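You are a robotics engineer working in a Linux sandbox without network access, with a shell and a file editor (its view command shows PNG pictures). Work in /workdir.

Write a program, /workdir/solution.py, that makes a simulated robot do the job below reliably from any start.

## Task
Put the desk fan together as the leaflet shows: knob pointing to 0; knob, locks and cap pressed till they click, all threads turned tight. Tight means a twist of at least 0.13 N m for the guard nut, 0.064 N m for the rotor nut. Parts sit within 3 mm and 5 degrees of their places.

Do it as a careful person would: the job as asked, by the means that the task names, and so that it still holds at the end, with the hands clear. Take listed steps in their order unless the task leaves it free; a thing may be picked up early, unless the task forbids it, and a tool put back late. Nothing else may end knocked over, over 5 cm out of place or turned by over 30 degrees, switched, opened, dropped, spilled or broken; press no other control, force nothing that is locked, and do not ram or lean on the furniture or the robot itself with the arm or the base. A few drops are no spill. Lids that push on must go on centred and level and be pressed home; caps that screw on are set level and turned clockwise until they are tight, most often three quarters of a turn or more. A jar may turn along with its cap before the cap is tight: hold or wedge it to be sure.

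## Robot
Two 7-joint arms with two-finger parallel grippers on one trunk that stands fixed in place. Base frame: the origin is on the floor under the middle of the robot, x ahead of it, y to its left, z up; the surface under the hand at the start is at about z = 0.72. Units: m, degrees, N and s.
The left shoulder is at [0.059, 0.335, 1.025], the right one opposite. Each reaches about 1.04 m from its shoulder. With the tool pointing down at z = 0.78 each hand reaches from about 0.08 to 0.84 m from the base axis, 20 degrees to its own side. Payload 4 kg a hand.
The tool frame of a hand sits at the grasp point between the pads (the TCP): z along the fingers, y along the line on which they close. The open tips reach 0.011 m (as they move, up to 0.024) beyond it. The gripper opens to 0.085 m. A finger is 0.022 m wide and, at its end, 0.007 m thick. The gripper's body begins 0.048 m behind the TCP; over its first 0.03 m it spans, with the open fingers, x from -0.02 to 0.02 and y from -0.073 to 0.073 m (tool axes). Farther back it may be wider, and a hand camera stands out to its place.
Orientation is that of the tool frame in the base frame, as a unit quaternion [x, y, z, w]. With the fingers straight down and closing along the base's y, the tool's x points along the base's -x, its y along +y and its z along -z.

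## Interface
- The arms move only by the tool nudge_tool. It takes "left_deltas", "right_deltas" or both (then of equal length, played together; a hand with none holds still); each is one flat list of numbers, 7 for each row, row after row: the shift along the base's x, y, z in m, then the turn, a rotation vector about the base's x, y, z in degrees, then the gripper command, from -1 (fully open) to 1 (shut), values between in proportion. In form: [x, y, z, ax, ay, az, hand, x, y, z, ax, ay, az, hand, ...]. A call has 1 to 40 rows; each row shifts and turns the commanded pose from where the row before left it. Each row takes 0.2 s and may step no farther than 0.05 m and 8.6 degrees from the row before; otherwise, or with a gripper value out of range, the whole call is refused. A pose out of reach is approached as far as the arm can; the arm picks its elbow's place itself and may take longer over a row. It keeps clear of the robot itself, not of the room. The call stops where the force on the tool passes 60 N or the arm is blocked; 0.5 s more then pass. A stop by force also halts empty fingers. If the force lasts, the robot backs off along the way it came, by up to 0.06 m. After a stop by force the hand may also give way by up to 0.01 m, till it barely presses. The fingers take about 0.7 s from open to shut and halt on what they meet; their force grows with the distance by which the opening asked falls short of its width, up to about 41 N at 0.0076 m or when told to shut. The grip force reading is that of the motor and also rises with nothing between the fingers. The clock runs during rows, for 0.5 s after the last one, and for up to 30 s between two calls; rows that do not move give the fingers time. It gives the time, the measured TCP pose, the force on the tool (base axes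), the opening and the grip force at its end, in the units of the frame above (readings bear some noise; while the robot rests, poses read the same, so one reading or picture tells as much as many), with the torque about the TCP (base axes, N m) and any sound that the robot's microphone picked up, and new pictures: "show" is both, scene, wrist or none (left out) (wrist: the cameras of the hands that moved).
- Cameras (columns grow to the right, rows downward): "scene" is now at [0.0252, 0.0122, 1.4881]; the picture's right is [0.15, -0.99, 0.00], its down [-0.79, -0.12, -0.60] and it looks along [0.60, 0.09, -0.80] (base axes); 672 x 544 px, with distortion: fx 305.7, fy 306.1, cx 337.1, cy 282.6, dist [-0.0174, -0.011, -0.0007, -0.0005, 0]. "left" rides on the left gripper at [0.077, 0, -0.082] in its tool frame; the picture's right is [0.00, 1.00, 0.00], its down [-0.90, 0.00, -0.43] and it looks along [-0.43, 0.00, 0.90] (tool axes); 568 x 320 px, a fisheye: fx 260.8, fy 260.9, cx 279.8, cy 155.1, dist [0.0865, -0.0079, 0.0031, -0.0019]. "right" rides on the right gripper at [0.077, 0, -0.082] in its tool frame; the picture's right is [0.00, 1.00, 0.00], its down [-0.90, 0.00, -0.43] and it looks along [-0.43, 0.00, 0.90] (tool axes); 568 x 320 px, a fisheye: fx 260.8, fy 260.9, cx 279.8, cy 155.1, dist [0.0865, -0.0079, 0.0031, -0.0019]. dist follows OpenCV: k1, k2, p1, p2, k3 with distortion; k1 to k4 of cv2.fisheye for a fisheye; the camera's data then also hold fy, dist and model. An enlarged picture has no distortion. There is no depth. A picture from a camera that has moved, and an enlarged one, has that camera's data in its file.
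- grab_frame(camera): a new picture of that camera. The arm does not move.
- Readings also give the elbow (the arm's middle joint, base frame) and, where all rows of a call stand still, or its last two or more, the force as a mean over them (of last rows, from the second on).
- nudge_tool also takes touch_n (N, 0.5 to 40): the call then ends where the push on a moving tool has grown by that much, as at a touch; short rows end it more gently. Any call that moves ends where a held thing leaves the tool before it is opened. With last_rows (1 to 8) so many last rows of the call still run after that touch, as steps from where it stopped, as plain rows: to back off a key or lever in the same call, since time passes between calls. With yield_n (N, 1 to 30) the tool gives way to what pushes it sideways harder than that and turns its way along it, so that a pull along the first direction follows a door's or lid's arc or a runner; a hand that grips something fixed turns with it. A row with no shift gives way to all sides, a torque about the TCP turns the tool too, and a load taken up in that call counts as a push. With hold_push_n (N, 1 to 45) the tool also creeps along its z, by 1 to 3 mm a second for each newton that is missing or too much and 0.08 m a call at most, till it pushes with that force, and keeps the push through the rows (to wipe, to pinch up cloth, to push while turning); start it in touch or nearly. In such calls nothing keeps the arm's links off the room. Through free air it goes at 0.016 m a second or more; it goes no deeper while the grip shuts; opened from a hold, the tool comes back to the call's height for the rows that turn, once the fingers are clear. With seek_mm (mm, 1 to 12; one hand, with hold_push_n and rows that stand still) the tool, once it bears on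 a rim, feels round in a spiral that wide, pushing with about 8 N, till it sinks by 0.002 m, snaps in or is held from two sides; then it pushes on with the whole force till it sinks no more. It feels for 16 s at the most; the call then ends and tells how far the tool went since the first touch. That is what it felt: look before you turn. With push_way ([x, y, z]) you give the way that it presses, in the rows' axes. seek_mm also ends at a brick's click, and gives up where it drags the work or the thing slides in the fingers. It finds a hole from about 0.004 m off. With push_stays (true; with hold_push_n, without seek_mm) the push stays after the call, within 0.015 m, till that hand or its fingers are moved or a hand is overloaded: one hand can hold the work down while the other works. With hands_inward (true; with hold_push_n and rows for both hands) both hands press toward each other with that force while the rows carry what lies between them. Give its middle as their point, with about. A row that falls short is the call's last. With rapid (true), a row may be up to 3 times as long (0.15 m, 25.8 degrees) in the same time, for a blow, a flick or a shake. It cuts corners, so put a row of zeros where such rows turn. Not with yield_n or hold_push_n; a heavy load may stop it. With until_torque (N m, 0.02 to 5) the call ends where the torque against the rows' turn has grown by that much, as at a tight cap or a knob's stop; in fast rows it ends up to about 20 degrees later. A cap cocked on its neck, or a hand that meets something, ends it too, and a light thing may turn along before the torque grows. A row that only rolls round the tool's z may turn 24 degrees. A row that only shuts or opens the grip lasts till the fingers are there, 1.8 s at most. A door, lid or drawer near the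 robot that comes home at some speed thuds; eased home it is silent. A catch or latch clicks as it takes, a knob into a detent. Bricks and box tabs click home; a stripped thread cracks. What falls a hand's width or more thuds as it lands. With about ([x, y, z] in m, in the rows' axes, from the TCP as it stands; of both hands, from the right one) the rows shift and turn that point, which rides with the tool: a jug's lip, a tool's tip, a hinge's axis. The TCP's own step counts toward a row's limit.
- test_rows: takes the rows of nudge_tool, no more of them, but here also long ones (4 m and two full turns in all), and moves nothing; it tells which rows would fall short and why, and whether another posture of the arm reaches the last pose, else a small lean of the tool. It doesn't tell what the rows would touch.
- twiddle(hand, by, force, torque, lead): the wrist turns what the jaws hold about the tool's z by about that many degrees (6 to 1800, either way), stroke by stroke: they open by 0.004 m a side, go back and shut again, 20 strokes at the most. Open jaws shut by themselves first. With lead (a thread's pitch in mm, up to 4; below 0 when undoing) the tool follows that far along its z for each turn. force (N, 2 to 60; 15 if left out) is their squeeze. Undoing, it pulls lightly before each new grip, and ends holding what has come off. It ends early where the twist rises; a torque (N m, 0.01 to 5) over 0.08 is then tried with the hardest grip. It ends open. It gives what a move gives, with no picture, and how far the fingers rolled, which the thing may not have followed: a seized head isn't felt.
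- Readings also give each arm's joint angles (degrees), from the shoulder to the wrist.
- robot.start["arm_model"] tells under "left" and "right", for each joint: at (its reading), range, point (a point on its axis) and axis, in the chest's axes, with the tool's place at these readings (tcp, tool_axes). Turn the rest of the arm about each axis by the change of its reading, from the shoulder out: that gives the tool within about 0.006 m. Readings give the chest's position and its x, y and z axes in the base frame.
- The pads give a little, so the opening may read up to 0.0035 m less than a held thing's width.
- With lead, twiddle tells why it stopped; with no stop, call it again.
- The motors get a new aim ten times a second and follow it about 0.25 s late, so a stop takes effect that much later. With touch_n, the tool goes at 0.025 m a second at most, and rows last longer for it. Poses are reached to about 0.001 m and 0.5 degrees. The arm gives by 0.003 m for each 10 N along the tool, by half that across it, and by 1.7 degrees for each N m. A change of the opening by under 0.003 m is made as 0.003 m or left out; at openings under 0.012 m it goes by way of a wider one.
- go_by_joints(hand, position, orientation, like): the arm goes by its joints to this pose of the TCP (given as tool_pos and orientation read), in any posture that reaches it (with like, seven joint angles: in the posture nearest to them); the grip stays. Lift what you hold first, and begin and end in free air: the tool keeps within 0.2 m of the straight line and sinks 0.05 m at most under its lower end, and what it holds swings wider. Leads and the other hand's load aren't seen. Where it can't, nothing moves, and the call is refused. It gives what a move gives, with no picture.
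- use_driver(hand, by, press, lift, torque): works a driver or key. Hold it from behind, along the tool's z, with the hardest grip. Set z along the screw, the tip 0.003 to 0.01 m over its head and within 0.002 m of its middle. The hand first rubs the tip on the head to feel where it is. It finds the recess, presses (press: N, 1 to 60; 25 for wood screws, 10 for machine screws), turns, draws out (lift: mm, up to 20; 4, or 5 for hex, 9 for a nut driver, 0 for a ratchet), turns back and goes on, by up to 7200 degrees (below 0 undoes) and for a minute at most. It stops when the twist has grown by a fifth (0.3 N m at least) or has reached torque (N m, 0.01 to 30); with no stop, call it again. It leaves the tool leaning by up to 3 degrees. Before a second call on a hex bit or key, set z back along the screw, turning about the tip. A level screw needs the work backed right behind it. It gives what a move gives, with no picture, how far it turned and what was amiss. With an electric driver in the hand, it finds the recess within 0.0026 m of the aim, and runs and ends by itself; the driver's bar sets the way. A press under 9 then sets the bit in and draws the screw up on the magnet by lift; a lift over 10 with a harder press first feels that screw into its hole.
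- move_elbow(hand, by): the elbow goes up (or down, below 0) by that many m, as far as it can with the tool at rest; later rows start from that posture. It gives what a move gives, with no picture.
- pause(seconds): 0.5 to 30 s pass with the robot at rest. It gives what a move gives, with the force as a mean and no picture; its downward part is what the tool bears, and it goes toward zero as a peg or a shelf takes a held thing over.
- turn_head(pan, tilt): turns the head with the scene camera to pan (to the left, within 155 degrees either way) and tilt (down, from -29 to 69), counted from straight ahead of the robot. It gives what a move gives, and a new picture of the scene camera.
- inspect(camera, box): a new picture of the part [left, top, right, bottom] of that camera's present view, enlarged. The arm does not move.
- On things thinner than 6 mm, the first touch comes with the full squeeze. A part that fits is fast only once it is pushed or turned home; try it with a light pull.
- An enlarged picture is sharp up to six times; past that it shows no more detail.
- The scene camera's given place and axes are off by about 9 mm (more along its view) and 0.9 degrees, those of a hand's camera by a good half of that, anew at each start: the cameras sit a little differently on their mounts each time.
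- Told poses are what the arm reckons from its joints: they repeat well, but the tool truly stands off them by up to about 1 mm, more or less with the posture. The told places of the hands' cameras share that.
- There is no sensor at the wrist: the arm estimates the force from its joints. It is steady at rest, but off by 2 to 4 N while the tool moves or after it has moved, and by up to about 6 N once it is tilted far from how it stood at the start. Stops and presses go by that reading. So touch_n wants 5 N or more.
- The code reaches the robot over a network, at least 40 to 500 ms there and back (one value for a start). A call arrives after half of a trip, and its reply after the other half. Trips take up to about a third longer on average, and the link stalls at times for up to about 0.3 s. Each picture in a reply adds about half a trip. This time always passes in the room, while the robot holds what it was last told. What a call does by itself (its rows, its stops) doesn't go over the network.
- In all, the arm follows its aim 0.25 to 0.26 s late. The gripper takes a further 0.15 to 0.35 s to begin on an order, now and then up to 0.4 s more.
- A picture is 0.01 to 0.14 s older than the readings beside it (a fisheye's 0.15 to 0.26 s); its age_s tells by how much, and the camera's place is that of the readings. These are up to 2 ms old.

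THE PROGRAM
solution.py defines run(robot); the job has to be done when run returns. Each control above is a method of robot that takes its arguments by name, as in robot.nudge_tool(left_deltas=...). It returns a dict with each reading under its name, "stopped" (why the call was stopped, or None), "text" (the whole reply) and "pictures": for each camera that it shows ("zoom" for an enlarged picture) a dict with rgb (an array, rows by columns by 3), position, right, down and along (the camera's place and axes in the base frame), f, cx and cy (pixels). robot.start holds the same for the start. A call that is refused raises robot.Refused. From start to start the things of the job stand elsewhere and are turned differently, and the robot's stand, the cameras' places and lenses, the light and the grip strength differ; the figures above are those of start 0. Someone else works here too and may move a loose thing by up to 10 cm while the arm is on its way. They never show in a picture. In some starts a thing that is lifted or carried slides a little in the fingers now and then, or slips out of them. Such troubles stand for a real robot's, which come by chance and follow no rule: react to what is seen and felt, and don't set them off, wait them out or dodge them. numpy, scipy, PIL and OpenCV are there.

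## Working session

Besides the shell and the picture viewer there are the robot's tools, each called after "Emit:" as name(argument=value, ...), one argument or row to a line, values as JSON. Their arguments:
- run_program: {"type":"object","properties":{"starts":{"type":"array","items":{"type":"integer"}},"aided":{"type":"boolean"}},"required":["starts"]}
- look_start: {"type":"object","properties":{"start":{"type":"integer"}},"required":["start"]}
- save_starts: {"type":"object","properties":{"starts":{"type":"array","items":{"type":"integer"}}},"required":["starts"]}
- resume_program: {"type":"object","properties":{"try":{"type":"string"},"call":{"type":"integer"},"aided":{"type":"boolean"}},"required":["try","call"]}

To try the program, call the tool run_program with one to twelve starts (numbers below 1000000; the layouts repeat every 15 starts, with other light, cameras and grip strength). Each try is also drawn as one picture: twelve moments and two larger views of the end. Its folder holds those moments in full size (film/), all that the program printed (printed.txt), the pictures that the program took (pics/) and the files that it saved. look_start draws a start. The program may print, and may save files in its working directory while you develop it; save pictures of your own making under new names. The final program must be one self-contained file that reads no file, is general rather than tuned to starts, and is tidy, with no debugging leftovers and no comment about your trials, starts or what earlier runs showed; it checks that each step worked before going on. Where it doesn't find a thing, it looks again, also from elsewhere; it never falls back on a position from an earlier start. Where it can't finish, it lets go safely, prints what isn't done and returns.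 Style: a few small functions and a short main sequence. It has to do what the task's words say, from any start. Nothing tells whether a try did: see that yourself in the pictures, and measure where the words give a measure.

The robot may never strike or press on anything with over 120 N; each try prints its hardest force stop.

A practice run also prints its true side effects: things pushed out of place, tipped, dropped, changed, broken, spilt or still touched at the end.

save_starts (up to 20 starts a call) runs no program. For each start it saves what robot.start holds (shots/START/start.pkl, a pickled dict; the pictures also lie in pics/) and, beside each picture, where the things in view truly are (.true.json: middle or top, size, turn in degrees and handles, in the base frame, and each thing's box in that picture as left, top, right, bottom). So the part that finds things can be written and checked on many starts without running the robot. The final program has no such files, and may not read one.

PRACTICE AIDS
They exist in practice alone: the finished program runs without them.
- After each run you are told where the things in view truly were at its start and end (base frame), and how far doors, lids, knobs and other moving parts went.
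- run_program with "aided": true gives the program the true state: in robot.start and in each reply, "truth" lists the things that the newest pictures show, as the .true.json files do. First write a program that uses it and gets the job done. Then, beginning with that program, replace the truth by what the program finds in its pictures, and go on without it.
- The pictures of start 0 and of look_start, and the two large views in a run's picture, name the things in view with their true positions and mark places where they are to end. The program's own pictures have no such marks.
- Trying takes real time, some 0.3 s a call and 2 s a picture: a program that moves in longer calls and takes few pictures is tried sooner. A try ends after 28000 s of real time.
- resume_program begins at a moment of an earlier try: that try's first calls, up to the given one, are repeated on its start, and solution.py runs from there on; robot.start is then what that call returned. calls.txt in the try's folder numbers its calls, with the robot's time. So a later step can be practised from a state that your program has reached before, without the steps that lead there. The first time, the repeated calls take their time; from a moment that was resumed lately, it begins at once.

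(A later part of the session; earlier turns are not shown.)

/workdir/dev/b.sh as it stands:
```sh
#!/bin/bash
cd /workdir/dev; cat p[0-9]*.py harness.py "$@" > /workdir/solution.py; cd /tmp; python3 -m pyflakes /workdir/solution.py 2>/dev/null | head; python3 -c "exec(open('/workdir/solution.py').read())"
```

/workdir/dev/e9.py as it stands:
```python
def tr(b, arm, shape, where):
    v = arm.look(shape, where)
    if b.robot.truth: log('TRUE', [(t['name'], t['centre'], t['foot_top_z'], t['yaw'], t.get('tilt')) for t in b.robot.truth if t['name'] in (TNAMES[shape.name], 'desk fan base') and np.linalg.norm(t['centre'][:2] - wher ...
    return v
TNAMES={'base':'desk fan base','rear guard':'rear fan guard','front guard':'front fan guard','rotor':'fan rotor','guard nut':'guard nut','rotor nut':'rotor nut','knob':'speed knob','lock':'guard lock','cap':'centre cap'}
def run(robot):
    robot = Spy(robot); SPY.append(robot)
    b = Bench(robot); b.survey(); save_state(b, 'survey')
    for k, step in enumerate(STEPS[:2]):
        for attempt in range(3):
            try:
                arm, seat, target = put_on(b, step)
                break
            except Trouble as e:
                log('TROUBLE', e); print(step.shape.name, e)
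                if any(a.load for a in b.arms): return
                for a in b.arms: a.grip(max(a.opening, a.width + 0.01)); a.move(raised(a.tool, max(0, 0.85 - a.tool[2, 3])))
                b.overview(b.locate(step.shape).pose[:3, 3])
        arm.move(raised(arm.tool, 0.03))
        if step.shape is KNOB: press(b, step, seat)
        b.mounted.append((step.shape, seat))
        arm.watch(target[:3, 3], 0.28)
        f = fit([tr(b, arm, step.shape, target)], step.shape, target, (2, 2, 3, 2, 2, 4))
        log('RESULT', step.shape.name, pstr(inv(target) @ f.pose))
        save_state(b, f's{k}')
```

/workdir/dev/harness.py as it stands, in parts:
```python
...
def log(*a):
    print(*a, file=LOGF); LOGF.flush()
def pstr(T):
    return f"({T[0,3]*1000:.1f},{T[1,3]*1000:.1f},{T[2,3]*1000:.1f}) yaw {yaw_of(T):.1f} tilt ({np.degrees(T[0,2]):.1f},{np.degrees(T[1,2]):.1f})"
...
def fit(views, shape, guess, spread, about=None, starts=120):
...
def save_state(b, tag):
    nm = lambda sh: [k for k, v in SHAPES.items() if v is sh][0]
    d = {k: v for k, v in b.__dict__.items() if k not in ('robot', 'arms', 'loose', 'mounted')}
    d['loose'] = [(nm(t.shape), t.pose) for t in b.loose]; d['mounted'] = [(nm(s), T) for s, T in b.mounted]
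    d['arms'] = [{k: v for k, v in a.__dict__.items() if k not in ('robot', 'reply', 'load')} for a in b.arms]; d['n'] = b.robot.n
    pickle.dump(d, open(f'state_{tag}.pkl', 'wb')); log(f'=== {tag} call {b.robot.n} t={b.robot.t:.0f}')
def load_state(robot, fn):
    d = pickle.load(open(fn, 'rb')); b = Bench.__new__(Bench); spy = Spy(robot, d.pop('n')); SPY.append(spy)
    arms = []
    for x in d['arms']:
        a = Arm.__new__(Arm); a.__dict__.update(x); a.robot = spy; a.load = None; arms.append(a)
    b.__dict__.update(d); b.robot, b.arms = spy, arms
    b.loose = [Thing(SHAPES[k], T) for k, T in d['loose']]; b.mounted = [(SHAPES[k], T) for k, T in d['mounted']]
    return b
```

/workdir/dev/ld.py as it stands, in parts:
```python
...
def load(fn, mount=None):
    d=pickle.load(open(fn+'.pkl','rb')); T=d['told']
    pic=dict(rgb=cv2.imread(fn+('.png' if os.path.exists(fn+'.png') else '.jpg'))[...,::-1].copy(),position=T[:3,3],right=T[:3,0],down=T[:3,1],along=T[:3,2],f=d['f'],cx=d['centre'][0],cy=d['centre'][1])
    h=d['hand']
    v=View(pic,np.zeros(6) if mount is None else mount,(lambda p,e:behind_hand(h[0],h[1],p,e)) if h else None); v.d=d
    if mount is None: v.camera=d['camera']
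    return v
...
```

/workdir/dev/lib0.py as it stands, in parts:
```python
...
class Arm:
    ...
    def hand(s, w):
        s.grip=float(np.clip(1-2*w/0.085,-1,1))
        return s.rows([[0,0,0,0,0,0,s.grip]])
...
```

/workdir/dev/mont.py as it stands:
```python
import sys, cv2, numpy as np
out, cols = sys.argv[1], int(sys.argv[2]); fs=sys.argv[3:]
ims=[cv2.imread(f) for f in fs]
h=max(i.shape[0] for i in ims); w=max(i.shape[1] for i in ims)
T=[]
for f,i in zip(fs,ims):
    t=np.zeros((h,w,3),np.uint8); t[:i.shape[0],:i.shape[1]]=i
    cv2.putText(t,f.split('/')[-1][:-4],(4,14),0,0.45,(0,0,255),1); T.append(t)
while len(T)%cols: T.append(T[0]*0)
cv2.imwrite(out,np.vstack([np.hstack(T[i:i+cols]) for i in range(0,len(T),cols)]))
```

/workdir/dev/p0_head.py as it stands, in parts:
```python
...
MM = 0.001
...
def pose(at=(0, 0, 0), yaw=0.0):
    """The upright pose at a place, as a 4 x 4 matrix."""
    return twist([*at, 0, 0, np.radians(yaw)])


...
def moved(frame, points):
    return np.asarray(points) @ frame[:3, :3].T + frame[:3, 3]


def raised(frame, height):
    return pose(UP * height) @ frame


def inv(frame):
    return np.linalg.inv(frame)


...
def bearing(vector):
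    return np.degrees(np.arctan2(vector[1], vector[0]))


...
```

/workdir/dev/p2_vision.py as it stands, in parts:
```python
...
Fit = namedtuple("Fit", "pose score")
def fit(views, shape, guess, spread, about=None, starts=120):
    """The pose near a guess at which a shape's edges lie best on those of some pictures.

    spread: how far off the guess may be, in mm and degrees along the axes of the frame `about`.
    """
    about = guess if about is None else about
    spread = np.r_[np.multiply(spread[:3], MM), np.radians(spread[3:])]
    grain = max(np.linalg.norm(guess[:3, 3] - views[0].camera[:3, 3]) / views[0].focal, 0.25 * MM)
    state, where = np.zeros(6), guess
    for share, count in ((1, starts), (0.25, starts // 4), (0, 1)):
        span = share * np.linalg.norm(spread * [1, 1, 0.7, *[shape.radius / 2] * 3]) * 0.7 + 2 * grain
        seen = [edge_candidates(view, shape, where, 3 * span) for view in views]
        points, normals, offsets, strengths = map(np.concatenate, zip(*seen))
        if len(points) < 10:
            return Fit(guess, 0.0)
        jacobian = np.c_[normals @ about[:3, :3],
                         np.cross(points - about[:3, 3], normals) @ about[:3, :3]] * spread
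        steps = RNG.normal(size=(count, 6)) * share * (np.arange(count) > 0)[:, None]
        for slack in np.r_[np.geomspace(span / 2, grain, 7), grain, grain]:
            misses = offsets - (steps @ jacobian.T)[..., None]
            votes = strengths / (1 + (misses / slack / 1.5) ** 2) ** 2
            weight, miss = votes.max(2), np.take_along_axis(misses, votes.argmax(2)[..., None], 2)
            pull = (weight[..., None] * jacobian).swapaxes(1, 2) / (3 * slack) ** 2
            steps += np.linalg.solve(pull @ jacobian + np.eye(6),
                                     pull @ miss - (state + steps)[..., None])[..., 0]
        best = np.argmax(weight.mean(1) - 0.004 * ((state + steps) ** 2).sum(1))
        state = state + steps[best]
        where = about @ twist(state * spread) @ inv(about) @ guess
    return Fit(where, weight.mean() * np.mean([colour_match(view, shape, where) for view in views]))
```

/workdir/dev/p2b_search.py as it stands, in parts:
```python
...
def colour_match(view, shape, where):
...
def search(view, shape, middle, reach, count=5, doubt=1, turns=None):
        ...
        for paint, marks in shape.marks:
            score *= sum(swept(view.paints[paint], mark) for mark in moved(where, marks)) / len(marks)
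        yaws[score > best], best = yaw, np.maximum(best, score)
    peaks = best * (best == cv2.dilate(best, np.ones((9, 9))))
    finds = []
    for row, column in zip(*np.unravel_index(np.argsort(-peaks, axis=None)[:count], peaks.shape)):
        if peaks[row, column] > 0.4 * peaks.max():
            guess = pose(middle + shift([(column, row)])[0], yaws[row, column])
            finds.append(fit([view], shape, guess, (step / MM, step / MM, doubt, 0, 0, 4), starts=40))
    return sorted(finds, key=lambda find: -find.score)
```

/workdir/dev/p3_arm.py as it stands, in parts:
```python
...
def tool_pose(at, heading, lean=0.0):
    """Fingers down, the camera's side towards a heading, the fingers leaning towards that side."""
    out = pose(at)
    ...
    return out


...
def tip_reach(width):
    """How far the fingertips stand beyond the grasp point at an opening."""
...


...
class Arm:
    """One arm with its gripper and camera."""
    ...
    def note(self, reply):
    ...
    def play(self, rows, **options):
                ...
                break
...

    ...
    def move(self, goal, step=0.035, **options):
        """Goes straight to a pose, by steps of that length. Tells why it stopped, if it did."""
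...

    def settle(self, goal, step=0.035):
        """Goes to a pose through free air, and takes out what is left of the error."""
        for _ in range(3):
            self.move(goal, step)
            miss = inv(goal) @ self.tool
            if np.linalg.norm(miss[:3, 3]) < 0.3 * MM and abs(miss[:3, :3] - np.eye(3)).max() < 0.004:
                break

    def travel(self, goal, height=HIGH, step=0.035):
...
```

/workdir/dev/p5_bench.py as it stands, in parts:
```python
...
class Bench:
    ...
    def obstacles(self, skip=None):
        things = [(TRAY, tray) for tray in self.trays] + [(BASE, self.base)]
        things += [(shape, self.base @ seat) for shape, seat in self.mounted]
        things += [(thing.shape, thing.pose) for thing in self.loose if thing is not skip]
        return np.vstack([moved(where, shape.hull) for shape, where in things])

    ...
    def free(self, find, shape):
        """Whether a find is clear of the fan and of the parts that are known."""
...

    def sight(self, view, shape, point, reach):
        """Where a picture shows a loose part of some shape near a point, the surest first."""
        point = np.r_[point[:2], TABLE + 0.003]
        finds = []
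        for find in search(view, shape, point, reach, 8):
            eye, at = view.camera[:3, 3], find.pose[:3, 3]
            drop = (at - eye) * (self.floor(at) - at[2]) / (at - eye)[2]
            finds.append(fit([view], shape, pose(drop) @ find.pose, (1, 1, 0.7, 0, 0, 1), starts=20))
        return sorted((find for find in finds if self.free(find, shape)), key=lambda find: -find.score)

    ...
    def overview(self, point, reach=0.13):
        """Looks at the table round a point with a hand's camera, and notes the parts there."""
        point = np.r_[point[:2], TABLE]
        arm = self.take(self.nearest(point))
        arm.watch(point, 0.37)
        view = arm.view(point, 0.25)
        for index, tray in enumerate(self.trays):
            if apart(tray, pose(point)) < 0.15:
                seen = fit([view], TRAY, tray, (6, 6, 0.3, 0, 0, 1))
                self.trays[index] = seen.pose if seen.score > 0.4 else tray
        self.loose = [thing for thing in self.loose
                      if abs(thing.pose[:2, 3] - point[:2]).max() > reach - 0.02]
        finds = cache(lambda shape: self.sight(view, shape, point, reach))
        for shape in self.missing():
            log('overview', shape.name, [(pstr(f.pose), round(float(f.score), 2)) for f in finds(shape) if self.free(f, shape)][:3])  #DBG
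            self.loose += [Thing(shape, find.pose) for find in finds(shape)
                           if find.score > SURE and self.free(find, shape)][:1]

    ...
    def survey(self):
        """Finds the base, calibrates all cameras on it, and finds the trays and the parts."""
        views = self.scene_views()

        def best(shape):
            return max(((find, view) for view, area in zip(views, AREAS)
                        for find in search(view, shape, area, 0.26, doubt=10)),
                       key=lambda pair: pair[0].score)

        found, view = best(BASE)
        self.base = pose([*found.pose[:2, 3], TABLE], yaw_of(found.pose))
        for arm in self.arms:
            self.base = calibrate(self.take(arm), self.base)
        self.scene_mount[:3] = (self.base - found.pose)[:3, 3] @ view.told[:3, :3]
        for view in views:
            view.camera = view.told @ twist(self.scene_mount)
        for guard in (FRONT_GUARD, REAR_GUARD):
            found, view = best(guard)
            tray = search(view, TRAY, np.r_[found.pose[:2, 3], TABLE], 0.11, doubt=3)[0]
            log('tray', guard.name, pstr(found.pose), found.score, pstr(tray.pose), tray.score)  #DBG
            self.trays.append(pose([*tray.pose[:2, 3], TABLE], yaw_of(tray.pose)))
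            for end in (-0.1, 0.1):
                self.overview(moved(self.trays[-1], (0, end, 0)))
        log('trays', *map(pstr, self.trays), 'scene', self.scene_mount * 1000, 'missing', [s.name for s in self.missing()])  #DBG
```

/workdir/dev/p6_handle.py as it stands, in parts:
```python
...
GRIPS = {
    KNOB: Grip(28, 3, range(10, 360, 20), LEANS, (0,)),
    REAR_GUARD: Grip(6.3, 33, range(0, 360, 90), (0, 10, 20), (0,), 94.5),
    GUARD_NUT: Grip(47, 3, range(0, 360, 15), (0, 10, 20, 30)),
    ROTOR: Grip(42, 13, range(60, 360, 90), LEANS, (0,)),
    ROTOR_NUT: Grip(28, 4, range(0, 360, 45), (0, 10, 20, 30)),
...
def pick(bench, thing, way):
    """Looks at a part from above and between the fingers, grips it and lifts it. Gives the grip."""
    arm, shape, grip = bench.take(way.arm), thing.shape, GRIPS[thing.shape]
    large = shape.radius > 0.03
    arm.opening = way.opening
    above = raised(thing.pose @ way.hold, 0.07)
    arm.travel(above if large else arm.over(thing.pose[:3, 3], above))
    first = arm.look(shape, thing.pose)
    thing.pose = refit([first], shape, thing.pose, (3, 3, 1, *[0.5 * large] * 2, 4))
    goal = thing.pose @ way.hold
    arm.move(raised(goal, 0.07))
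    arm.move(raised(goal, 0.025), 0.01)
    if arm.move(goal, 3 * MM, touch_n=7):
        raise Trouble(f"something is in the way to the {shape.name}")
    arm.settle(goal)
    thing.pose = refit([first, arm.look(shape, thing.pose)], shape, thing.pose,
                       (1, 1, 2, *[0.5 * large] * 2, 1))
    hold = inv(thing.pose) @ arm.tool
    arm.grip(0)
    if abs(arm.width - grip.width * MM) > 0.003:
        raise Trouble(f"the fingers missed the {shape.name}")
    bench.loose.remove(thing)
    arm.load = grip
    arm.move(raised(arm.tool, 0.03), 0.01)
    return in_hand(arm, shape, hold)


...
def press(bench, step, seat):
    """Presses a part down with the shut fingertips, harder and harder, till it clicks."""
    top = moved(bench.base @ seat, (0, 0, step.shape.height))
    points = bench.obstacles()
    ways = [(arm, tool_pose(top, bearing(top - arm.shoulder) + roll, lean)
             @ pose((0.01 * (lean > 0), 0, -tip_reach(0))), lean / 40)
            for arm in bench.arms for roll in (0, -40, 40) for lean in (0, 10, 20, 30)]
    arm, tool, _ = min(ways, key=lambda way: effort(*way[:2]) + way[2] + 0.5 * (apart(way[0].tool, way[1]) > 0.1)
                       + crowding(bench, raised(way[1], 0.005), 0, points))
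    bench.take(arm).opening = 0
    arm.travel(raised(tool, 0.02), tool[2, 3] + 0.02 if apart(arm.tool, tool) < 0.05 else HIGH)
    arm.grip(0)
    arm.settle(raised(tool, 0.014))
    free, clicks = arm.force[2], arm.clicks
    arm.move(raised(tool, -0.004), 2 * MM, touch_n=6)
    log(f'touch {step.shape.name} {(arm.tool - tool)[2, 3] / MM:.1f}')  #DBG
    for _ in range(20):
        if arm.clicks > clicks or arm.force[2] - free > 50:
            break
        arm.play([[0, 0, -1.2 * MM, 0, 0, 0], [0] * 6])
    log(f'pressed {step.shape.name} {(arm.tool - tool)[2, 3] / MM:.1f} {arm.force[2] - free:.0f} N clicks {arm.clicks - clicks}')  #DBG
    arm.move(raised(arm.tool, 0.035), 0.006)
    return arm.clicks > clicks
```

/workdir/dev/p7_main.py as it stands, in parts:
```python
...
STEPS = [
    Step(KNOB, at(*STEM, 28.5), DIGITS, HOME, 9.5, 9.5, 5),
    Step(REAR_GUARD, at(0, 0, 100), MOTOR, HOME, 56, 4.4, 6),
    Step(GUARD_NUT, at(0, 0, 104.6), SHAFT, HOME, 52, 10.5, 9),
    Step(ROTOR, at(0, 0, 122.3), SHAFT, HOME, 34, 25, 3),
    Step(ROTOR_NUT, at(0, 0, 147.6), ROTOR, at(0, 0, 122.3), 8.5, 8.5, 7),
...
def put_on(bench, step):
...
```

```bash
cd /workdir/runs; cat > /workdir/dev/lg.sh <<'E'
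#!/bin/bash
# lg.sh dir from-pattern : log without the plain moves
sed -n "/${2:-.}/,/${3:-@@@}/p" /workdir/runs/$1/log.txt | grep -v -E '^  #[0-9]+ [0-9]+s (nudge|go_by) [lr] (\{.hand.*\})? p=.*q=\[[-0-9,]*\]$' | sed -E 's/ q=\[[-0-9,]*\]//; s/ T=\[[^]]*\]//; s/the commanded pose is now the measured one//; s/np.float64//g' | cut -c1-${W:-210}
E
chmod +x /workdir/dev/lg.sh; /workdir/dev/lg.sh 014_start20 'mount left' | grep -v -E 'fit.*(digits|base) 0.[89]' | sed 's/ tilt (0.0,0.0)//g; s/ tilt (-0.0,0.0)//g'; /workdir/dev/lg.sh 014_start3 '=== survey'
```

```text
mount left 9 [ 0.4406  1.3087 -5.6946  1.6436  1.0993  0.3249] (605.7,130.2,720.0) yaw -31.6 [[-0.0, -0.2, 0.4], [-0.1, 0.3, -0.6], [-0.2, 0.1, -0.3], [0.2, -0.4, 0.2], [0.4, 0.5, -0.7], [-0.0, -
mount right 8 [-1.9262  4.592  -1.895  -5.3501  1.462   5.1169] (606.4,129.0,720.0) yaw -31.6 [[0.2, 0.0, -0.1], [-0.1, 0.4, -0.4], [-0.5, 0.1, 0.5], [-0.1, -0.4, -0.5], [0.3, -0.0, 0.1], [0.0, 0
tray front guard (563.4,-169.7,710.8) yaw -0.2 0.7257824278544447 (632.5,-168.3,721.0) yaw 89.8 0.6716522238559149
fit f0050_34_tray 0.86 (638.2,-171.8,720.1) yaw -269.9 moved [5.8, -3.5, 0.1] 0.3
overview rear guard [('(633.2,-185.2,723.9) yaw 82.0', 0.27), ('(617.9,-122.3,723.9) yaw 32.0', 0.23), ('(851.4,-142.7,720.2) yaw 5.6', 0.17)]
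overview front guard [('(703.8,-171.6,723.9) yaw 0.0', 0.21), ('(608.6,-198.7,724.0) yaw 46.2', 0.19), ('(630.4,-139.9,724.1) yaw 43.9', 0.19)]
overview rotor [('(618.0,-63.0,724.0) yaw 6.5', 0.06), ('(636.1,-190.9,724.0) yaw 77.5', 0.06), ('(621.0,-227.3,724.0) yaw 46.2', 0.03)]
overview guard nut [('(795.0,-242.3,724.0) yaw 9.5', 0.31), ('(617.7,-230.2,724.0) yaw -1.7', 0.16)]
overview cap [('(796.8,-243.4,724.0) yaw -0.0', 0.89)]
overview knob [('(771.9,-72.2,724.0) yaw -41.7', 0.83), ('(782.0,-61.1,724.0) yaw -220.5', 0.27)]
overview rotor nut [('(626.0,-145.6,724.0) yaw 40.5', 0.52), ('(621.0,-209.3,724.0) yaw -0.7', 0.51), ('(628.2,-157.7,724.0) yaw 39.8', 0.47)]
overview lock [('(719.1,-134.6,724.0) yaw -0.0', 0.78), ('(756.7,-300.9,720.1) yaw -0.0', 0.74), ('(674.2,-94.8,724.0) yaw -0.0', 0.63)]
overview lock [('(756.7,-300.9,720.1) yaw -0.0', 0.74), ('(674.2,-94.8,724.0) yaw -0.0', 0.63), ('(619.3,-299.7,720.0) yaw 0.0', 0.35)]
overview lock [('(674.2,-94.8,724.0) yaw -0.0', 0.63), ('(619.3,-299.7,720.0) yaw 0.0', 0.35)]
overview lock [('(619.3,-299.7,720.0) yaw 0.0', 0.35)]
fit f0052_35_tray 0.92 (640.2,-171.0,720.1) yaw -269.9 moved [2.0, 0.8, 0.1] -0.0
overview rear guard [('(516.4,-185.2,724.0) yaw 79.5', 0.32), ('(510.9,-117.9,724.0) yaw 33.5', 0.31), ('(520.2,-154.9,724.1) yaw 34.1', 0.3)]
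overview front guard [('(552.3,-171.0,724.3) yaw 0.1', 0.9), ('(574.9,-204.5,724.0) yaw 68.2', 0.27), ('(544.5,-131.8,724.0) yaw 0.6', 0.23)]
overview rotor []
overview guard nut [('(491.3,-101.8,724.0) yaw 20.6', 0.16), ('(465.7,-106.6,724.0) yaw 2.2', 0.13), ('(465.3,-236.0,724.0) yaw -1.9', 0.12)]
overview rotor nut []
overview lock [('(615.2,-303.8,720.1) yaw 0.0', 0.66)]
tray rear guard (567.5,372.4,707.6) yaw -0.5 0.7226003608302694 (638.6,364.2,715.4) yaw 89.3 0.5794531734303933
fit f0056_36_tray 0.79 (637.5,370.1,720.1) yaw -269.9 moved [-1.1, 5.9, 0.1] 0.8
overview rear guard [('(658.2,380.8,724.0) yaw 72.4', 0.27), ('(684.2,310.0,724.0) yaw -3.0', 0.25), ('(654.1,474.6,724.0) yaw 21.2', 0.24)]
overview rotor [('(749.8,405.6,724.3) yaw 45.1', 0.81)]
overview guard nut [('(705.0,282.3,724.0) yaw 0.0', 0.86)]
overview rotor nut [('(780.0,282.6,724.0) yaw 0.1', 0.74), ('(617.0,369.3,724.0) yaw 19.5', 0.53), ('(618.6,359.9,724.0) yaw 10.1', 0.52)]
fit f0058_37_tray 0.80 (639.3,370.1,720.1) yaw -269.9 moved [1.9, -0.1, -0.0] -0.1
overview rear guard [('(551.5,370.0,723.9) yaw 0.1', 0.91), ('(515.8,313.6,724.0) yaw 59.2', 0.3), ('(637.5,467.6,724.1) yaw -0.9', 0.23)]
trays (640.2,-171.0,720.1) yaw -269.9 (639.3,370.1,720.1) yaw -269.9 scene [-15.2805 -29.1776  21.5166   0.       0.       0.    ] missing []
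=== survey call 58 t=134
plan knob cost 0.89 right open 42 lean 30 roll 49 42 strain 0.00 0.00 room 5.0 3.0 seat yaw 0
fit f0063_38_knob 0.94 (771.2,-72.6,724.0) yaw -44.6 moved [-0.7, -0.4, 0.0] -2.9
  #66 151s nudge r {'touch_n': 7} p=[767.2,-84.0,754.3] h=65.5 F=[0.0,1.2,-0.4] w=42.1 g=0.1
fit f0070_39_knob 0.82 (771.3,-72.7,724.3) yaw -44.6 moved [0.1, -0.1, 0.3] -0.1
fit f0073_40_knob 0.85 (771.3,-72.7,754.0) yaw -44.9 tilt (0.0,-0.0) moved [0.2, 0.1, 0.1] 0.0
fit f0077_41_knob 0.91 (533.2,-15.5,768.0) yaw -28.8 tilt (-0.2,-0.2) moved [-0.2, 0.2, 0.0] 2.5
  #81 172s nudge r {'touch_n': 6} p=[539.8,12.5,795.3] h=76.2 F=[0.9,0.4,-0.7] w=27.3 g=44.0
  #82 173s nudge r {'touch_n': 6} p=[539.7,12.3,790.9] h=76.2 F=[1.5,-0.3,-0.9] w=27.3 g=44.8
  #83 175s nudge r {'touch_n': 6} p=[539.5,12.3,789.7] h=75.7 F=[1.5,-0.6,-0.5] w=27.3 g=44.6
  #84 177s nudge r {'touch_n': 6} p=[539.7,12.3,778.9] h=75.7 F=[-0.7,0.0,2.5] w=27.3 g=44.7
landed knob (0, 0) 0.7 off [ 0.5 -0.1]
  #92 189s nudge r {'touch_n': 6} p=[542.9,25.8,790.9] h=36.8 F=[1.6,0.7,-0.7] w=0.0 g=33.8 stopped in row 10 (right hand): the force on the tool changed by as much as was asked; the commanded pose now lies on 
touch knob 1.4
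  #103 202s nudge r  p=[542.8,25.6,789.6] h=36.8 F=[-4.6,-3.8,18.7] w=0.0 g=34.7 heard: snap
pressed knob 0.1 21 N clicks 1
TRUE [('desk fan base', [0.585, 0.096, 0.798], [0.72, 0.876], -32.0, 0), ('speed knob', [0.542, 0.026, 0.757], [0.748, 0.765], -32.0, 0)]
fit f0107_43_knob 0.69 (542.5,25.1,751.2) yaw -30.7 tilt (-0.2,0.1) moved [0.1, 0.2, 2.6] 0.9
RESULT knob (-0.1,0.2,2.6) yaw 0.9 tilt (-0.2,-0.0)
=== s0 call 107 t=208
plan rear guard cost 0.00 left open 20 lean 0 roll 7 -2 strain 0.00 0.00 room 24.9 39.4 seat yaw 0
fit f0112_44_rearguard 0.85 (552.0,370.4,723.9) yaw 0.1 tilt (0.1,-0.0) moved [0.6, 0.3, -0.0] -0.0
  #115 226s nudge l {'touch_n': 7} p=[552.4,276.2,781.8] h=0.1 F=[0.7,-0.5,2.2] w=20.3 g=0.1
fit f0119_45_rearguard 0.85 (552.1,370.4,723.9) yaw 0.1 tilt (0.1,-0.0) moved [0.1, 0.0, 0.0] 0.0
fit f0122_46_rearguard 0.87 (550.5,369.4,752.5) yaw 1.0 tilt (0.2,1.3) moved [-1.9, -1.6, -2.1] 0.9
fit f0126_47_rearguard 0.86 (592.2,251.8,885.7) yaw -31.4 tilt (0.0,0.5) moved [0.4, -0.4, -0.3] -0.1
fit f0127_48_motor 0.77 (606.4,129.9,719.9) yaw -31.6 moved [-0.0, 1.0, -0.1] -0.0
  #130 251s nudge l {'touch_n': 6} p=[556.3,49.5,888.7] h=-32.6 F=[0.6,0.5,0.1] w=6.2 g=44.5
  #131 252s nudge l {'touch_n': 6} p=[556.4,50.5,884.7] h=-32.0 F=[-0.6,-1.2,1.5] w=6.2 g=44.0
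  #132 253s nudge l {'touch_n': 6} p=[556.2,49.4,883.4] h=-32.6 F=[0.0,-0.2,1.1] w=6.2 g=44.6
  #133 255s nudge l {'touch_n': 6} p=[556.4,50.2,876.4] h=-32.6 F=[-0.2,-0.3,4.4] w=6.2 g=44.1
landed rear guard (0, 0) -0.1 off [ 0.5 -0.1]
TRUE [('desk fan base', [0.585, 0.096, 0.798], [0.72, 0.876], -32.0, 0), ('rear fan guard', [0.606, 0.13, 0.849], [0.82, 0.878], -122.0, 0)]
fit f0138_49_rearguard 0.82 (605.8,129.8,820.2) yaw -31.7 tilt (0.1,-0.1) moved [-0.6, -0.1, 0.3] -0.0
RESULT rear guard (-0.4,-0.4,0.3) yaw -0.0 tilt (0.2,-0.0)
=== s1 call 138 t=262
=== survey call 50 t=117
plan knob cost 1.46 right open 42 lean 20 roll -74 60 strain 0.15 0.00 room 10.1 3.8 seat yaw -40
fit f0055_31_knob 0.95 (728.3,-194.7,723.7) yaw -113.1 tilt (0.0,0.0) moved [-0.2, -0.9, -0.3] -2.0
  #58 134s nudge r {'touch_n': 7} p=[723.8,-188.2,753.6] h=-63.3 F=[3.9,0.0,3.3] w=42.4 g=0.1
fit f0062_32_knob 0.83 (728.2,-194.8,723.3) yaw -113.2 tilt (0.0,0.0) moved [-0.0, -0.1, -0.4] -0.1
fit f0065_33_knob 0.32 (728.3,-195.0,753.7) yaw -113.1 tilt (0.2,0.0) moved [0.3, 0.3, 0.4] -0.3
TROUBLE the knob does not sit well in the fingers
```

```bash
cd /workdir/runs; sed -n '/#64 /,/#104 /p' 014_start20/log.txt | grep '#' | sed -E 's/ T=\[[^]]*\]//; s/ g=[0-9.]*//' | cut -c1-135; grep '#92 ' 014_start20/log.txt | cut -c170-; cd 014_start3; python3 /workdir/dev/mont.py /tmp/m.png 3 f0062*.jpg f0065*.jpg ../014_start20/f0077*.jpg ../014_start20/f0126*.jpg ../014_start20/f0127*.jpg ../014_start20/f0138*.jpg
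```

```text
  #64 147s nudge r  p=[765.6,-82.5,824.2] h=65.5 F=[1.5,0.8,-1.3] w=42.1 q=[-3,65,-32,54,5,47,55]
  #65 149s nudge r  p=[765.8,-83.9,777.2] h=65.5 F=[0.9,0.3,-1.0] w=42.1 q=[-3,69,-32,55,6,43,56]
  #66 151s nudge r {'touch_n': 7} p=[767.2,-84.0,754.3] h=65.5 F=[0.0,1.2,-0.4] w=42.1 q=[-3,71,-32,55,6,41,57]
  #67 152s nudge r  p=[766.2,-83.9,753.0] h=65.5 F=[0.3,0.4,-0.4] w=42.1 q=[-3,71,-32,55,6,41,57]
  #68 153s nudge r  p=[766.6,-83.1,753.1] h=65.5 F=[0.3,0.3,-0.9] w=42.1 q=[-3,71,-32,55,6,41,57]
  #69 155s nudge r  p=[766.4,-84.1,754.1] h=65.5 F=[0.0,-0.6,-1.0] w=42.1 q=[-3,71,-32,55,6,41,57]
  #71 157s nudge r  p=[766.2,-84.1,753.7] h=65.1 F=[0.7,-0.9,-0.4] w=27.7 q=[-3,71,-32,56,6,41,57]
  #72 158s nudge r  p=[766.1,-84.2,783.6] h=65.1 F=[0.9,-0.3,-1.8] w=27.7 q=[-3,68,-32,56,6,43,56]
  #74 161s nudge r  p=[765.4,-83.7,925.9] h=65.3 F=[0.9,0.9,-1.3] w=27.7 q=[-2,59,-34,48,6,59,51]
  #75 165s nudge r  p=[532.2,-28.4,926.0] h=78.2 F=[1.2,0.1,-1.7] w=27.3 q=[-8,38,-43,95,2,36,53]
  #76 167s nudge r  p=[530.9,-28.2,797.5] h=78.8 F=[0.5,0.8,-0.5] w=27.3 q=[-5,51,-38,102,7,18,56]
  #79 169s nudge r  p=[530.8,-28.2,797.6] h=78.8 F=[1.0,0.5,-1.0] w=27.3 q=[-5,51,-38,102,7,18,56]
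  #80 171s nudge r  p=[539.5,12.3,797.8] h=75.7 F=[1.3,0.2,-1.1] w=27.3 q=[3,51,-34,98,5,17,50]
  #81 172s nudge r {'touch_n': 6} p=[539.8,12.5,795.3] h=76.2 F=[0.9,0.4,-0.7] w=27.3 q=[2,52,-34,98,5,17,50]
  #82 173s nudge r {'touch_n': 6} p=[539.7,12.3,790.9] h=76.2 F=[1.5,-0.3,-0.9] w=27.3 q=[2,52,-34,98,6,17,50]
  #83 175s nudge r {'touch_n': 6} p=[539.5,12.3,789.7] h=75.7 F=[1.5,-0.6,-0.5] w=27.3 q=[2,52,-34,99,5,16,50]
  #84 177s nudge r {'touch_n': 6} p=[539.7,12.3,778.9] h=75.7 F=[-0.7,0.0,2.5] w=27.3 q=[3,53,-33,99,6,14,50]
  #85 178s nudge r  p=[539.9,12.3,776.6] h=75.7 F=[0.7,0.5,-1.4] w=35.1 q=[3,53,-33,99,6,14,50]
  #86 179s nudge r  p=[539.0,12.7,807.0] h=75.7 F=[1.3,1.1,-2.1] w=35.1 q=[2,50,-34,99,5,18,50]
  #87 182s nudge r  p=[542.9,25.2,809.7] h=36.8 F=[0.9,0.3,-2.0] w=0.0 q=[36,52,1,69,-1,59,1]
  #88 183s nudge r  p=[542.8,25.0,809.5] h=36.8 F=[0.8,0.3,-2.1] w=0.0 q=[36,52,1,69,-1,59,1]
  #89 184s nudge r  p=[542.9,24.9,803.6] h=36.8 F=[1.9,1.0,-2.1] w=0.0 q=[36,53,1,69,-1,58,1]
  #90 185s nudge r  p=[541.8,25.2,803.5] h=36.3 F=[1.5,0.4,-2.3] w=0.0 q=[36,52,1,71,-1,57,1]
  #91 187s nudge r  p=[542.8,25.3,803.6] h=36.8 F=[1.2,1.3,-2.0] w=0.0 q=[37,52,1,70,0,58,1]
  #92 189s nudge r {'touch_n': 6} p=[542.9,25.8,790.9] h=36.8 F=[1.6,0.7,-0.7] w=0.0 q=[37,53,1,70,0,56,1] stopped in row 10 (right han
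  #93 191s nudge r  p=[542.9,25.9,790.9] h=36.8 F=[1.2,0.8,1.1] w=0.0 q=[37,53,1,70,0,56,1]
  #94 192s nudge r  p=[542.9,25.9,790.8] h=36.8 F=[1.0,0.4,2.8] w=0.0 q=[37,53,1,70,0,56,1]
  #95 193s nudge r  p=[542.9,25.8,790.7] h=36.8 F=[0.0,0.6,5.7] w=0.0 q=[37,53,1,71,0,56,1]
  #96 194s nudge r  p=[542.9,25.9,790.7] h=36.8 F=[-0.7,-0.8,7.6] w=0.0 q=[37,54,1,70,0,56,1]
  #97 195s nudge r  p=[542.9,25.9,790.7] h=36.8 F=[-1.3,-1.3,9.3] w=0.0 q=[37,54,1,70,0,56,1]
  #98 196s nudge r  p=[542.9,25.8,790.6] h=36.8 F=[-1.6,-0.4,10.4] w=0.0 q=[37,53,1,70,0,56,1]
  #99 198s nudge r  p=[542.9,25.9,790.6] h=36.8 F=[-2.3,-1.9,12.5] w=0.0 q=[37,54,1,70,0,56,1]
  #100 199s nudge r  p=[542.9,25.8,790.6] h=36.8 F=[-2.4,-1.2,13.5] w=0.0 q=[37,53,1,70,0,56,1]
  #101 200s nudge r  p=[542.9,25.9,790.6] h=36.8 F=[-3.3,-2.8,15.3] w=0.0 q=[37,54,1,70,0,56,1]
  #102 201s nudge r  p=[542.9,25.8,790.5] h=36.8 F=[-4.0,-2.3,18.2] w=0.0 q=[37,54,1,70,0,56,1]
  #103 202s nudge r  p=[542.8,25.6,789.6] h=36.8 F=[-4.6,-3.8,18.7] w=0.0 q=[37,54,1,70,0,56,1] heard: snap
  #104 204s nudge r  p=[542.6,25.3,812.5] h=36.8 F=[1.2,0.2,-1.8] w=0.0 q=[37,52,1,70,0,58,1]
 force on the tool changed by as much as was asked; the commanded pose now lies on the row's line, as far along as the tool got
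```

View /tmp/m.png

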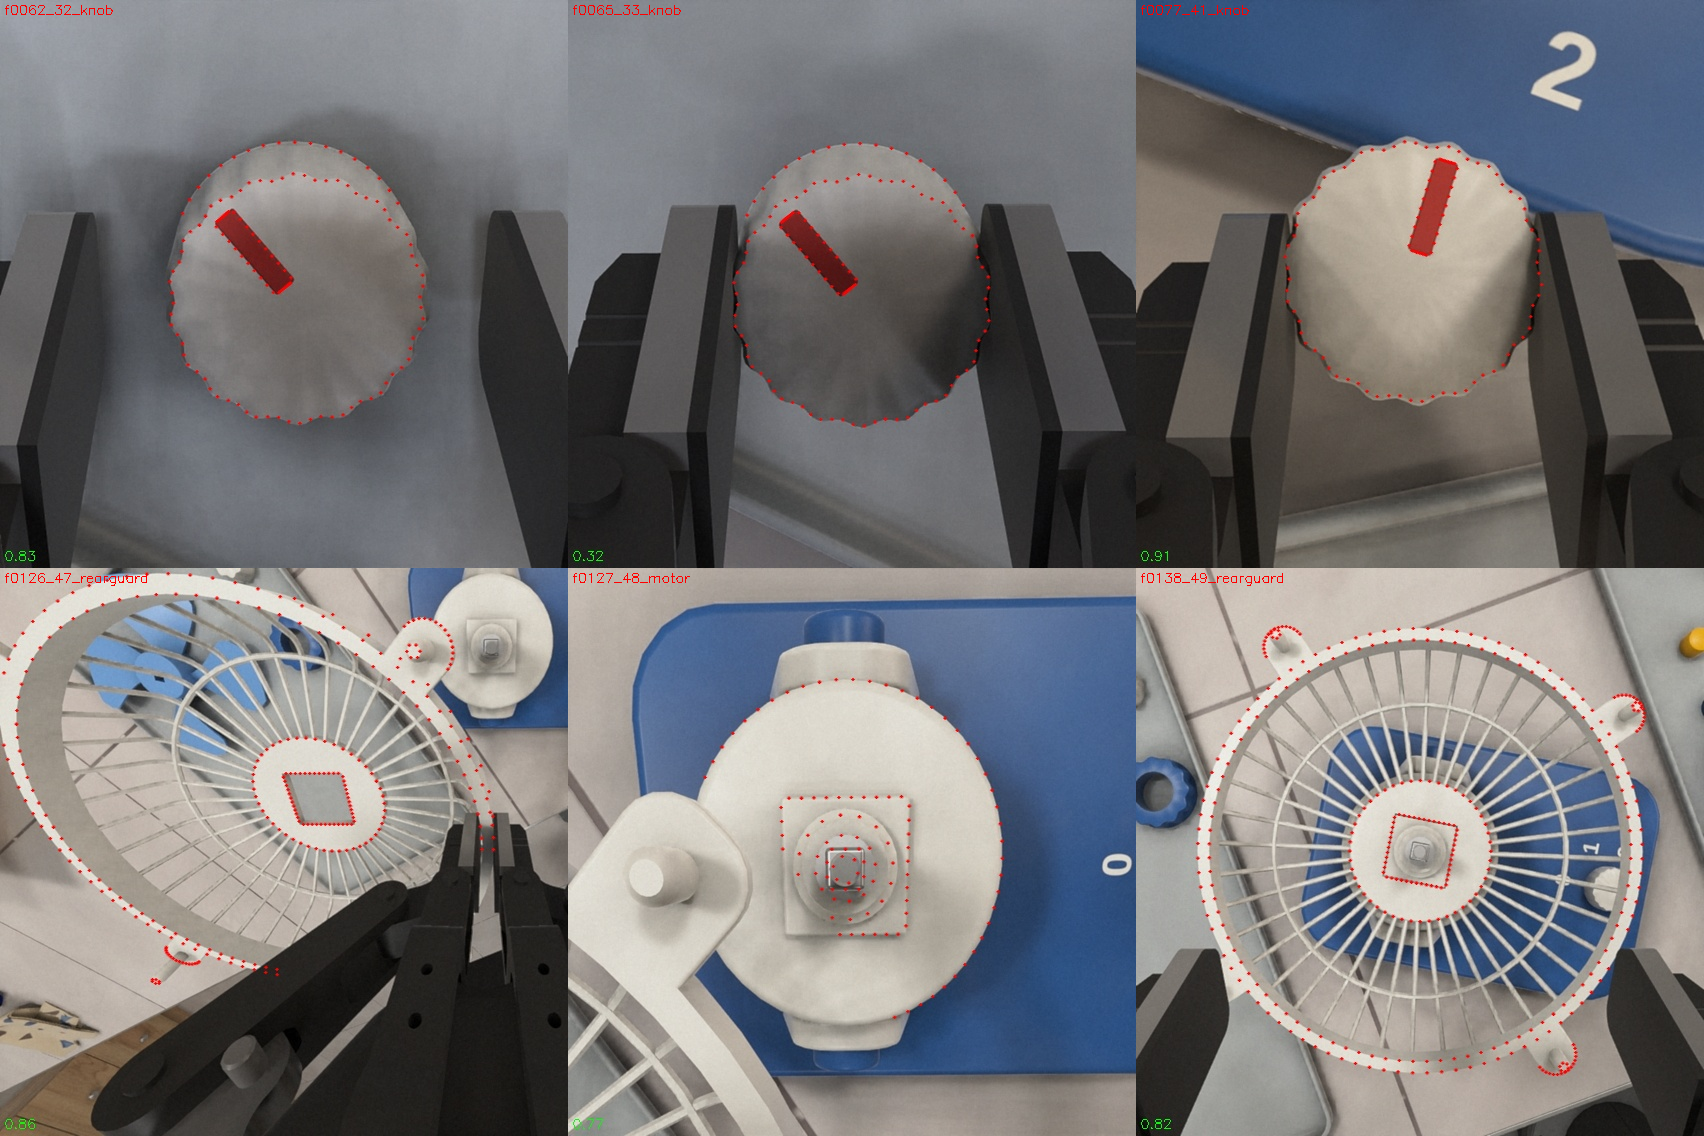

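```bash
cd /workdir/dev; cat > ed.py <<'E'
def sub(fn, a, b, n=1):
    s=open(fn).read(); assert a in s, (fn,a); open(fn,'w').write(s.replace(a,b) if n==0 else s.replace(a,b,n))
E
python3 - <<'E'
exec(open('ed.py').read())
sub('p2_vision.py','    return Fit(where, weight.mean() * np.mean([colour_match(view, shape, where) for view in views]))','    return Fit(where, weight.mean())')
sub('p2b_search.py','''            finds.append(fit([view], shape, guess, (step / MM, step / MM, doubt, 0, 0, 4), starts=40))
''','''            find = fit([view], shape, guess, (step / MM, step / MM, doubt, 0, 0, 4), starts=40)
            finds.append(Fit(find.pose, find.score * colour_match(view, shape, find.pose)))
''')
sub('p5_bench.py','''            finds.append(fit([view], shape, pose(drop) @ find.pose, (1, 1, 0.7, 0, 0, 1), starts=20))
''','''            find = fit([view], shape, pose(drop) @ find.pose, (1, 1, 0.7, 0, 0, 1), starts=20)
            finds.append(Fit(find.pose, find.score * colour_match(view, shape, find.pose)))
''')
sub('p5_bench.py','''            for end in (-0.1, 0.1):
                self.overview(moved(self.trays[-1], (0, end, 0)))''','''            near = np.sign(moved(inv(tray.pose), found.pose[:3, 3])[1])
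            for end in (0.1 * near, -0.1 * near):
                self.overview(moved(self.trays[-1], (0, end, 0)))''')
sub('p5_bench.py',"[(pstr(f.pose), round(float(f.score), 2)) for f in finds(shape) if self.free(f, shape)][:3])","*[(np.round(f.pose[:3, 3] * 1000).tolist(), round(float(f.score), 2)) for f in finds(shape) if self.free(f, shape) and f.score > 0.3][:3])")
sub('p3_arm.py','''        for _ in range(3):
            self.move(goal, step)
            miss = inv(goal) @ self.tool
            if np.linalg.norm(miss[:3, 3]) < 0.3 * MM and abs(miss[:3, :3] - np.eye(3)).max() < 0.004:
                break
''','''        self.move(goal, step)
        if np.linalg.norm((goal - self.tool)[:3, 3]) > 0.7 * MM:
            self.move(goal)
''')
sub('p6_handle.py','''    arm.settle(goal)
    thing.pose''','''    thing.pose''')
sub('p6_handle.py','''    for _ in range(20):
        if arm.clicks > clicks or arm.force[2] - free > 50:
            break
        arm.play([[0, 0, -1.2 * MM, 0, 0, 0], [0] * 6])''','''    for _ in range(30):
        push = arm.force[2] - free
        if arm.clicks > clicks or push > 49:
            break
        arm.play([[0, 0, -(2 if push < 35 else 1) * MM, 0, 0, 0], [0] * 6])''')
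s=open('e9.py').read(); i=s.index('def run(')
open('harness.py','a').write(s[:i])
sub('harness.py',"""    for x in d['arms']:
        a = Arm.__new__(Arm); a.__dict__.update(x); a.robot = spy; a.load = None; arms.append(a)""","""    for x in d['arms']:
        a = Arm.__new__(Arm); a.__dict__.update(x); a.robot = spy; a.load = None; a.note(robot.start); arms.append(a)""")
open('harness.py','a').write('''def resume(robot):
    """the saved state whose hand poses are those of robot.start"""
    import glob
    best = None
    for fn in sorted(glob.glob('/workdir/runs/*/state_*.pkl')):
        d = pickle.load(open(fn, 'rb'))
        e = sum(abs(a['tool'][:3, 3] - robot.start[a['side'] + '_tool_pos']).sum() for a in d['arms'])
        if best is None or e <= best[0]: best = e, fn
    log('resumed', best)
    return load_state(robot, best[1])
''')
E
cat > e10.py <<'E'
def run(robot):
    b = resume(robot); robot = b.robot
    step = STEPS[2]
    arm, seat, target = put_on(b, step)
    tr(b, arm, step.shape, target)
    g = GRIPS[step.shape]
    h = bearing(target[:3, 3] - arm.shoulder)
    part = arm.tool
    f = fit([tr(b, arm, step.shape, raised(target, 0.005))], step.shape, raised(target, 0.005), (0.5, 0.5, 4, 2, 2, 15))
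    tool = tool_pose([*target[:2, 3], f.pose[2, 3] + 0.004], h) @ pose((0, 0, -tip_reach(g.width * MM)))
    arm.settle(tool)
    for k in range(6):
        r = arm.note(robot.twiddle(hand=arm.side, by=360, force=15, torque=0.16, lead=1.5))
        log([k for k in r if not k.startswith(('left', 'right'))])
        f = fit([tr(b, arm, step.shape, f.pose)], step.shape, f.pose, (0.5, 0.5, 3, 2, 2, 15))
        log('nut', pstr(inv(target) @ f.pose))
        if 'twist' in (r['stopped'] or '') : break
    save_state(b, 'nut')
E
./b.sh e10.py
```

```text
(no output)
```

Emit:
resume_program(
  try="014_start20",
  call=138,
  aided=true,
)

```text
start 20: the program crashed; ended at 269 s after 3 calls; force stops 0; side effects: df rear is still touched; picture: runs/015_start20/film.png
truly, at the start (base frame, m): desk fan base middle [0.585, 0.096, 0.798], turned -32.0 degrees; rear fan guard middle [0.552, 0.37, 0.753], turned -90.0 degrees; fan rotor middle [0.75, 0.405, 0.737], turned -45.0 degrees; front fan guard middle [0.552, -0.17, 0.748], turned -90.0 degrees; speed knob middle [0.771, -0.071, 0.732], turned -45.0 degrees; guard nut middle [0.705, 0.282, 0.731], turned -90.0 degrees; rotor nut middle [0.78, 0.282, 0.732], turned -90.0 degrees; guard lock middle [0.673, -0.093, 0.731], turned -166.0 degrees; guard lock middle [0.756, -0.3, 0.727], turned -129.0 degrees; guard lock middle [0.615, -0.304, 0.727], turned 111.0 degrees; guard lock middle [0.718, -0.133, 0.731], turned -70.0 degrees; centre cap middle [0.796, -0.242, 0.73], turned 153.0 degrees; guard draining tray middle [0.64, -0.17, 0.726], turned -90.0 degrees; rotor draining tray middle [0.64, 0.37, 0.726], turned -90.0 degrees
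truly, at the end (base frame, m): desk fan base middle [0.585, 0.096, 0.798], turned -32.0 degrees; rear fan guard middle [0.616, 0.152, 0.869], turned -138.0 degrees; fan rotor middle [0.75, 0.405, 0.737], turned -45.0 degrees; front fan guard middle [0.552, -0.17, 0.748], turned -90.0 degrees; speed knob middle [0.542, 0.026, 0.757], turned -32.0 degrees; guard nut middle [0.705, 0.282, 0.731], turned -90.0 degrees; rotor nut middle [0.78, 0.282, 0.732], turned -90.0 degrees; guard lock middle [0.673, -0.093, 0.731], turned -166.0 degrees; guard lock middle [0.756, -0.3, 0.727], turned -129.0 degrees; guard lock middle [0.615, -0.304, 0.727], turned 111.0 degrees; guard lock middle [0.718, -0.133, 0.731], turned -70.0 degrees; centre cap middle [0.796, -0.242, 0.73], turned 153.0 degrees; rotor draining tray middle [0.64, 0.37, 0.726], turned -90.0 degrees; guard draining tray middle [0.64, -0.17, 0.726], turned -90.0 degrees; cabinet top panel middle [0.534, -0.715, 0.74], turned -94.0 degrees; microfibre cloth middle [1.065, 0.27, 0.726], its own corners [[0.959, 0.309, 0.723], [0.981, 0.172, 0.732], [1.086, 0.339, 0.728], [1.146, 0.369, 0.724]], 62% lying open
truly, parts that move: right orange cabinet door turns from 0 (shut) to 150 (open) degrees: 0 at the start, 0 to 0 on the way, 0 at the end
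Traceback (most recent call last):
  File "solution.py", line 1092, in run
    arm, seat, target = put_on(b, step)
                        ~~~~~~^^^^^^^^^
  File "solution.py", line 983, in put_on
    hold = pick(bench, thing, way)
  File "solution.py", line 853, in pick
    thing.pose = refit([first], shape, thing.pose, (3, 3, 1, *[0.5 * large] * 2, 4))
                 ~~~~~^^^^^^^^^^^^^^^^^^^^^^^^^^^^^^^^^^^^^^^^^^^^^^^^^^^^^^^^^^^^^^
  File "solution.py", line 830, in refit
    raise Trouble(f"the {shape.name} is not where it was")
<run_path>.Trouble: the guard nut is not where it was
```

```bash
cd /workdir/runs/015_start20; cut -c1-260 log.txt; tail -5 calls.txt | cut -c1-200; tail -4 ../014_start20/calls.txt | cut -c1-200; wc -l ../014_start20/calls.txt;  tail -6 ../014_start20/log.txt | cut -c1-200
```

```text
resumed (np.float64(0.0010999999999999621), '/workdir/runs/014_start20/state_s1.pkl')
plan guard nut cost 0.38 left open 61 lean 0 roll 80 4 strain 0.22 0.00 room 7.6 4.1 seat yaw -60
  #139 267s nudge l  p=[686.2,207.8,969.8] h=75.0 F=[-1.0,-1.3,0.9] T=[0.28,-0.2,0.01] w=61.2 g=0.0 q=[13,50,6,42,-4,88,-84]
  #140 269s nudge l  p=[685.0,208.6,831.7] h=74.9 F=[-4.1,2.6,18.4] T=[0.29,0.55,0.03] w=63.6 g=8.1 q=[13,56,4,56,-3,68,-84]
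fit f0141_01_guardnut 0.34 (701.8,276.5,723.9) yaw 1.7 tilt (0.0,0.0) moved [-3.2, -5.8, -0.1] 1.7
137 261.9 s nudge_tool
138 262.2 s inspect
139 266.7 s nudge_tool
140 268.6 s nudge_tool
141 268.8 s inspect
135 258.1 s nudge_tool
136 260.0 s nudge_tool
137 261.9 s nudge_tool
138 262.2 s inspect
138 ../014_start20/calls.txt
  #136 260s nudge l  p=[555.9,50.3,970.0] h=-32.5 F=[0.3,-0.2,1.2] T=[0.02,0.01,0.08] w=85.0 g=0.0 q=[20,41,-20,64,14,78,-6]
  #137 262s nudge l  p=[575.3,141.6,993.8] h=-20.4 F=[0.2,-1.9,0.3] T=[0.28,-0.11,0.07] w=85.0 g=0.2 q=[6,21,-19,98,12,38,-10]
TRUE [('desk fan base', [0.585, 0.096, 0.798], [0.72, 0.876], -32.0, 0), ('rear fan guard', [0.606, 0.13, 0.849], [0.82, 0.878], -122.0, 0)]
fit f0138_49_rearguard 0.82 (605.8,129.8,820.2) yaw -31.7 tilt (0.1,-0.1) moved [-0.6, -0.1, 0.3] -0.0
RESULT rear guard (-0.4,-0.4,0.3) yaw -0.0 tilt (0.2,-0.0)
=== s1 call 138 t=262
```

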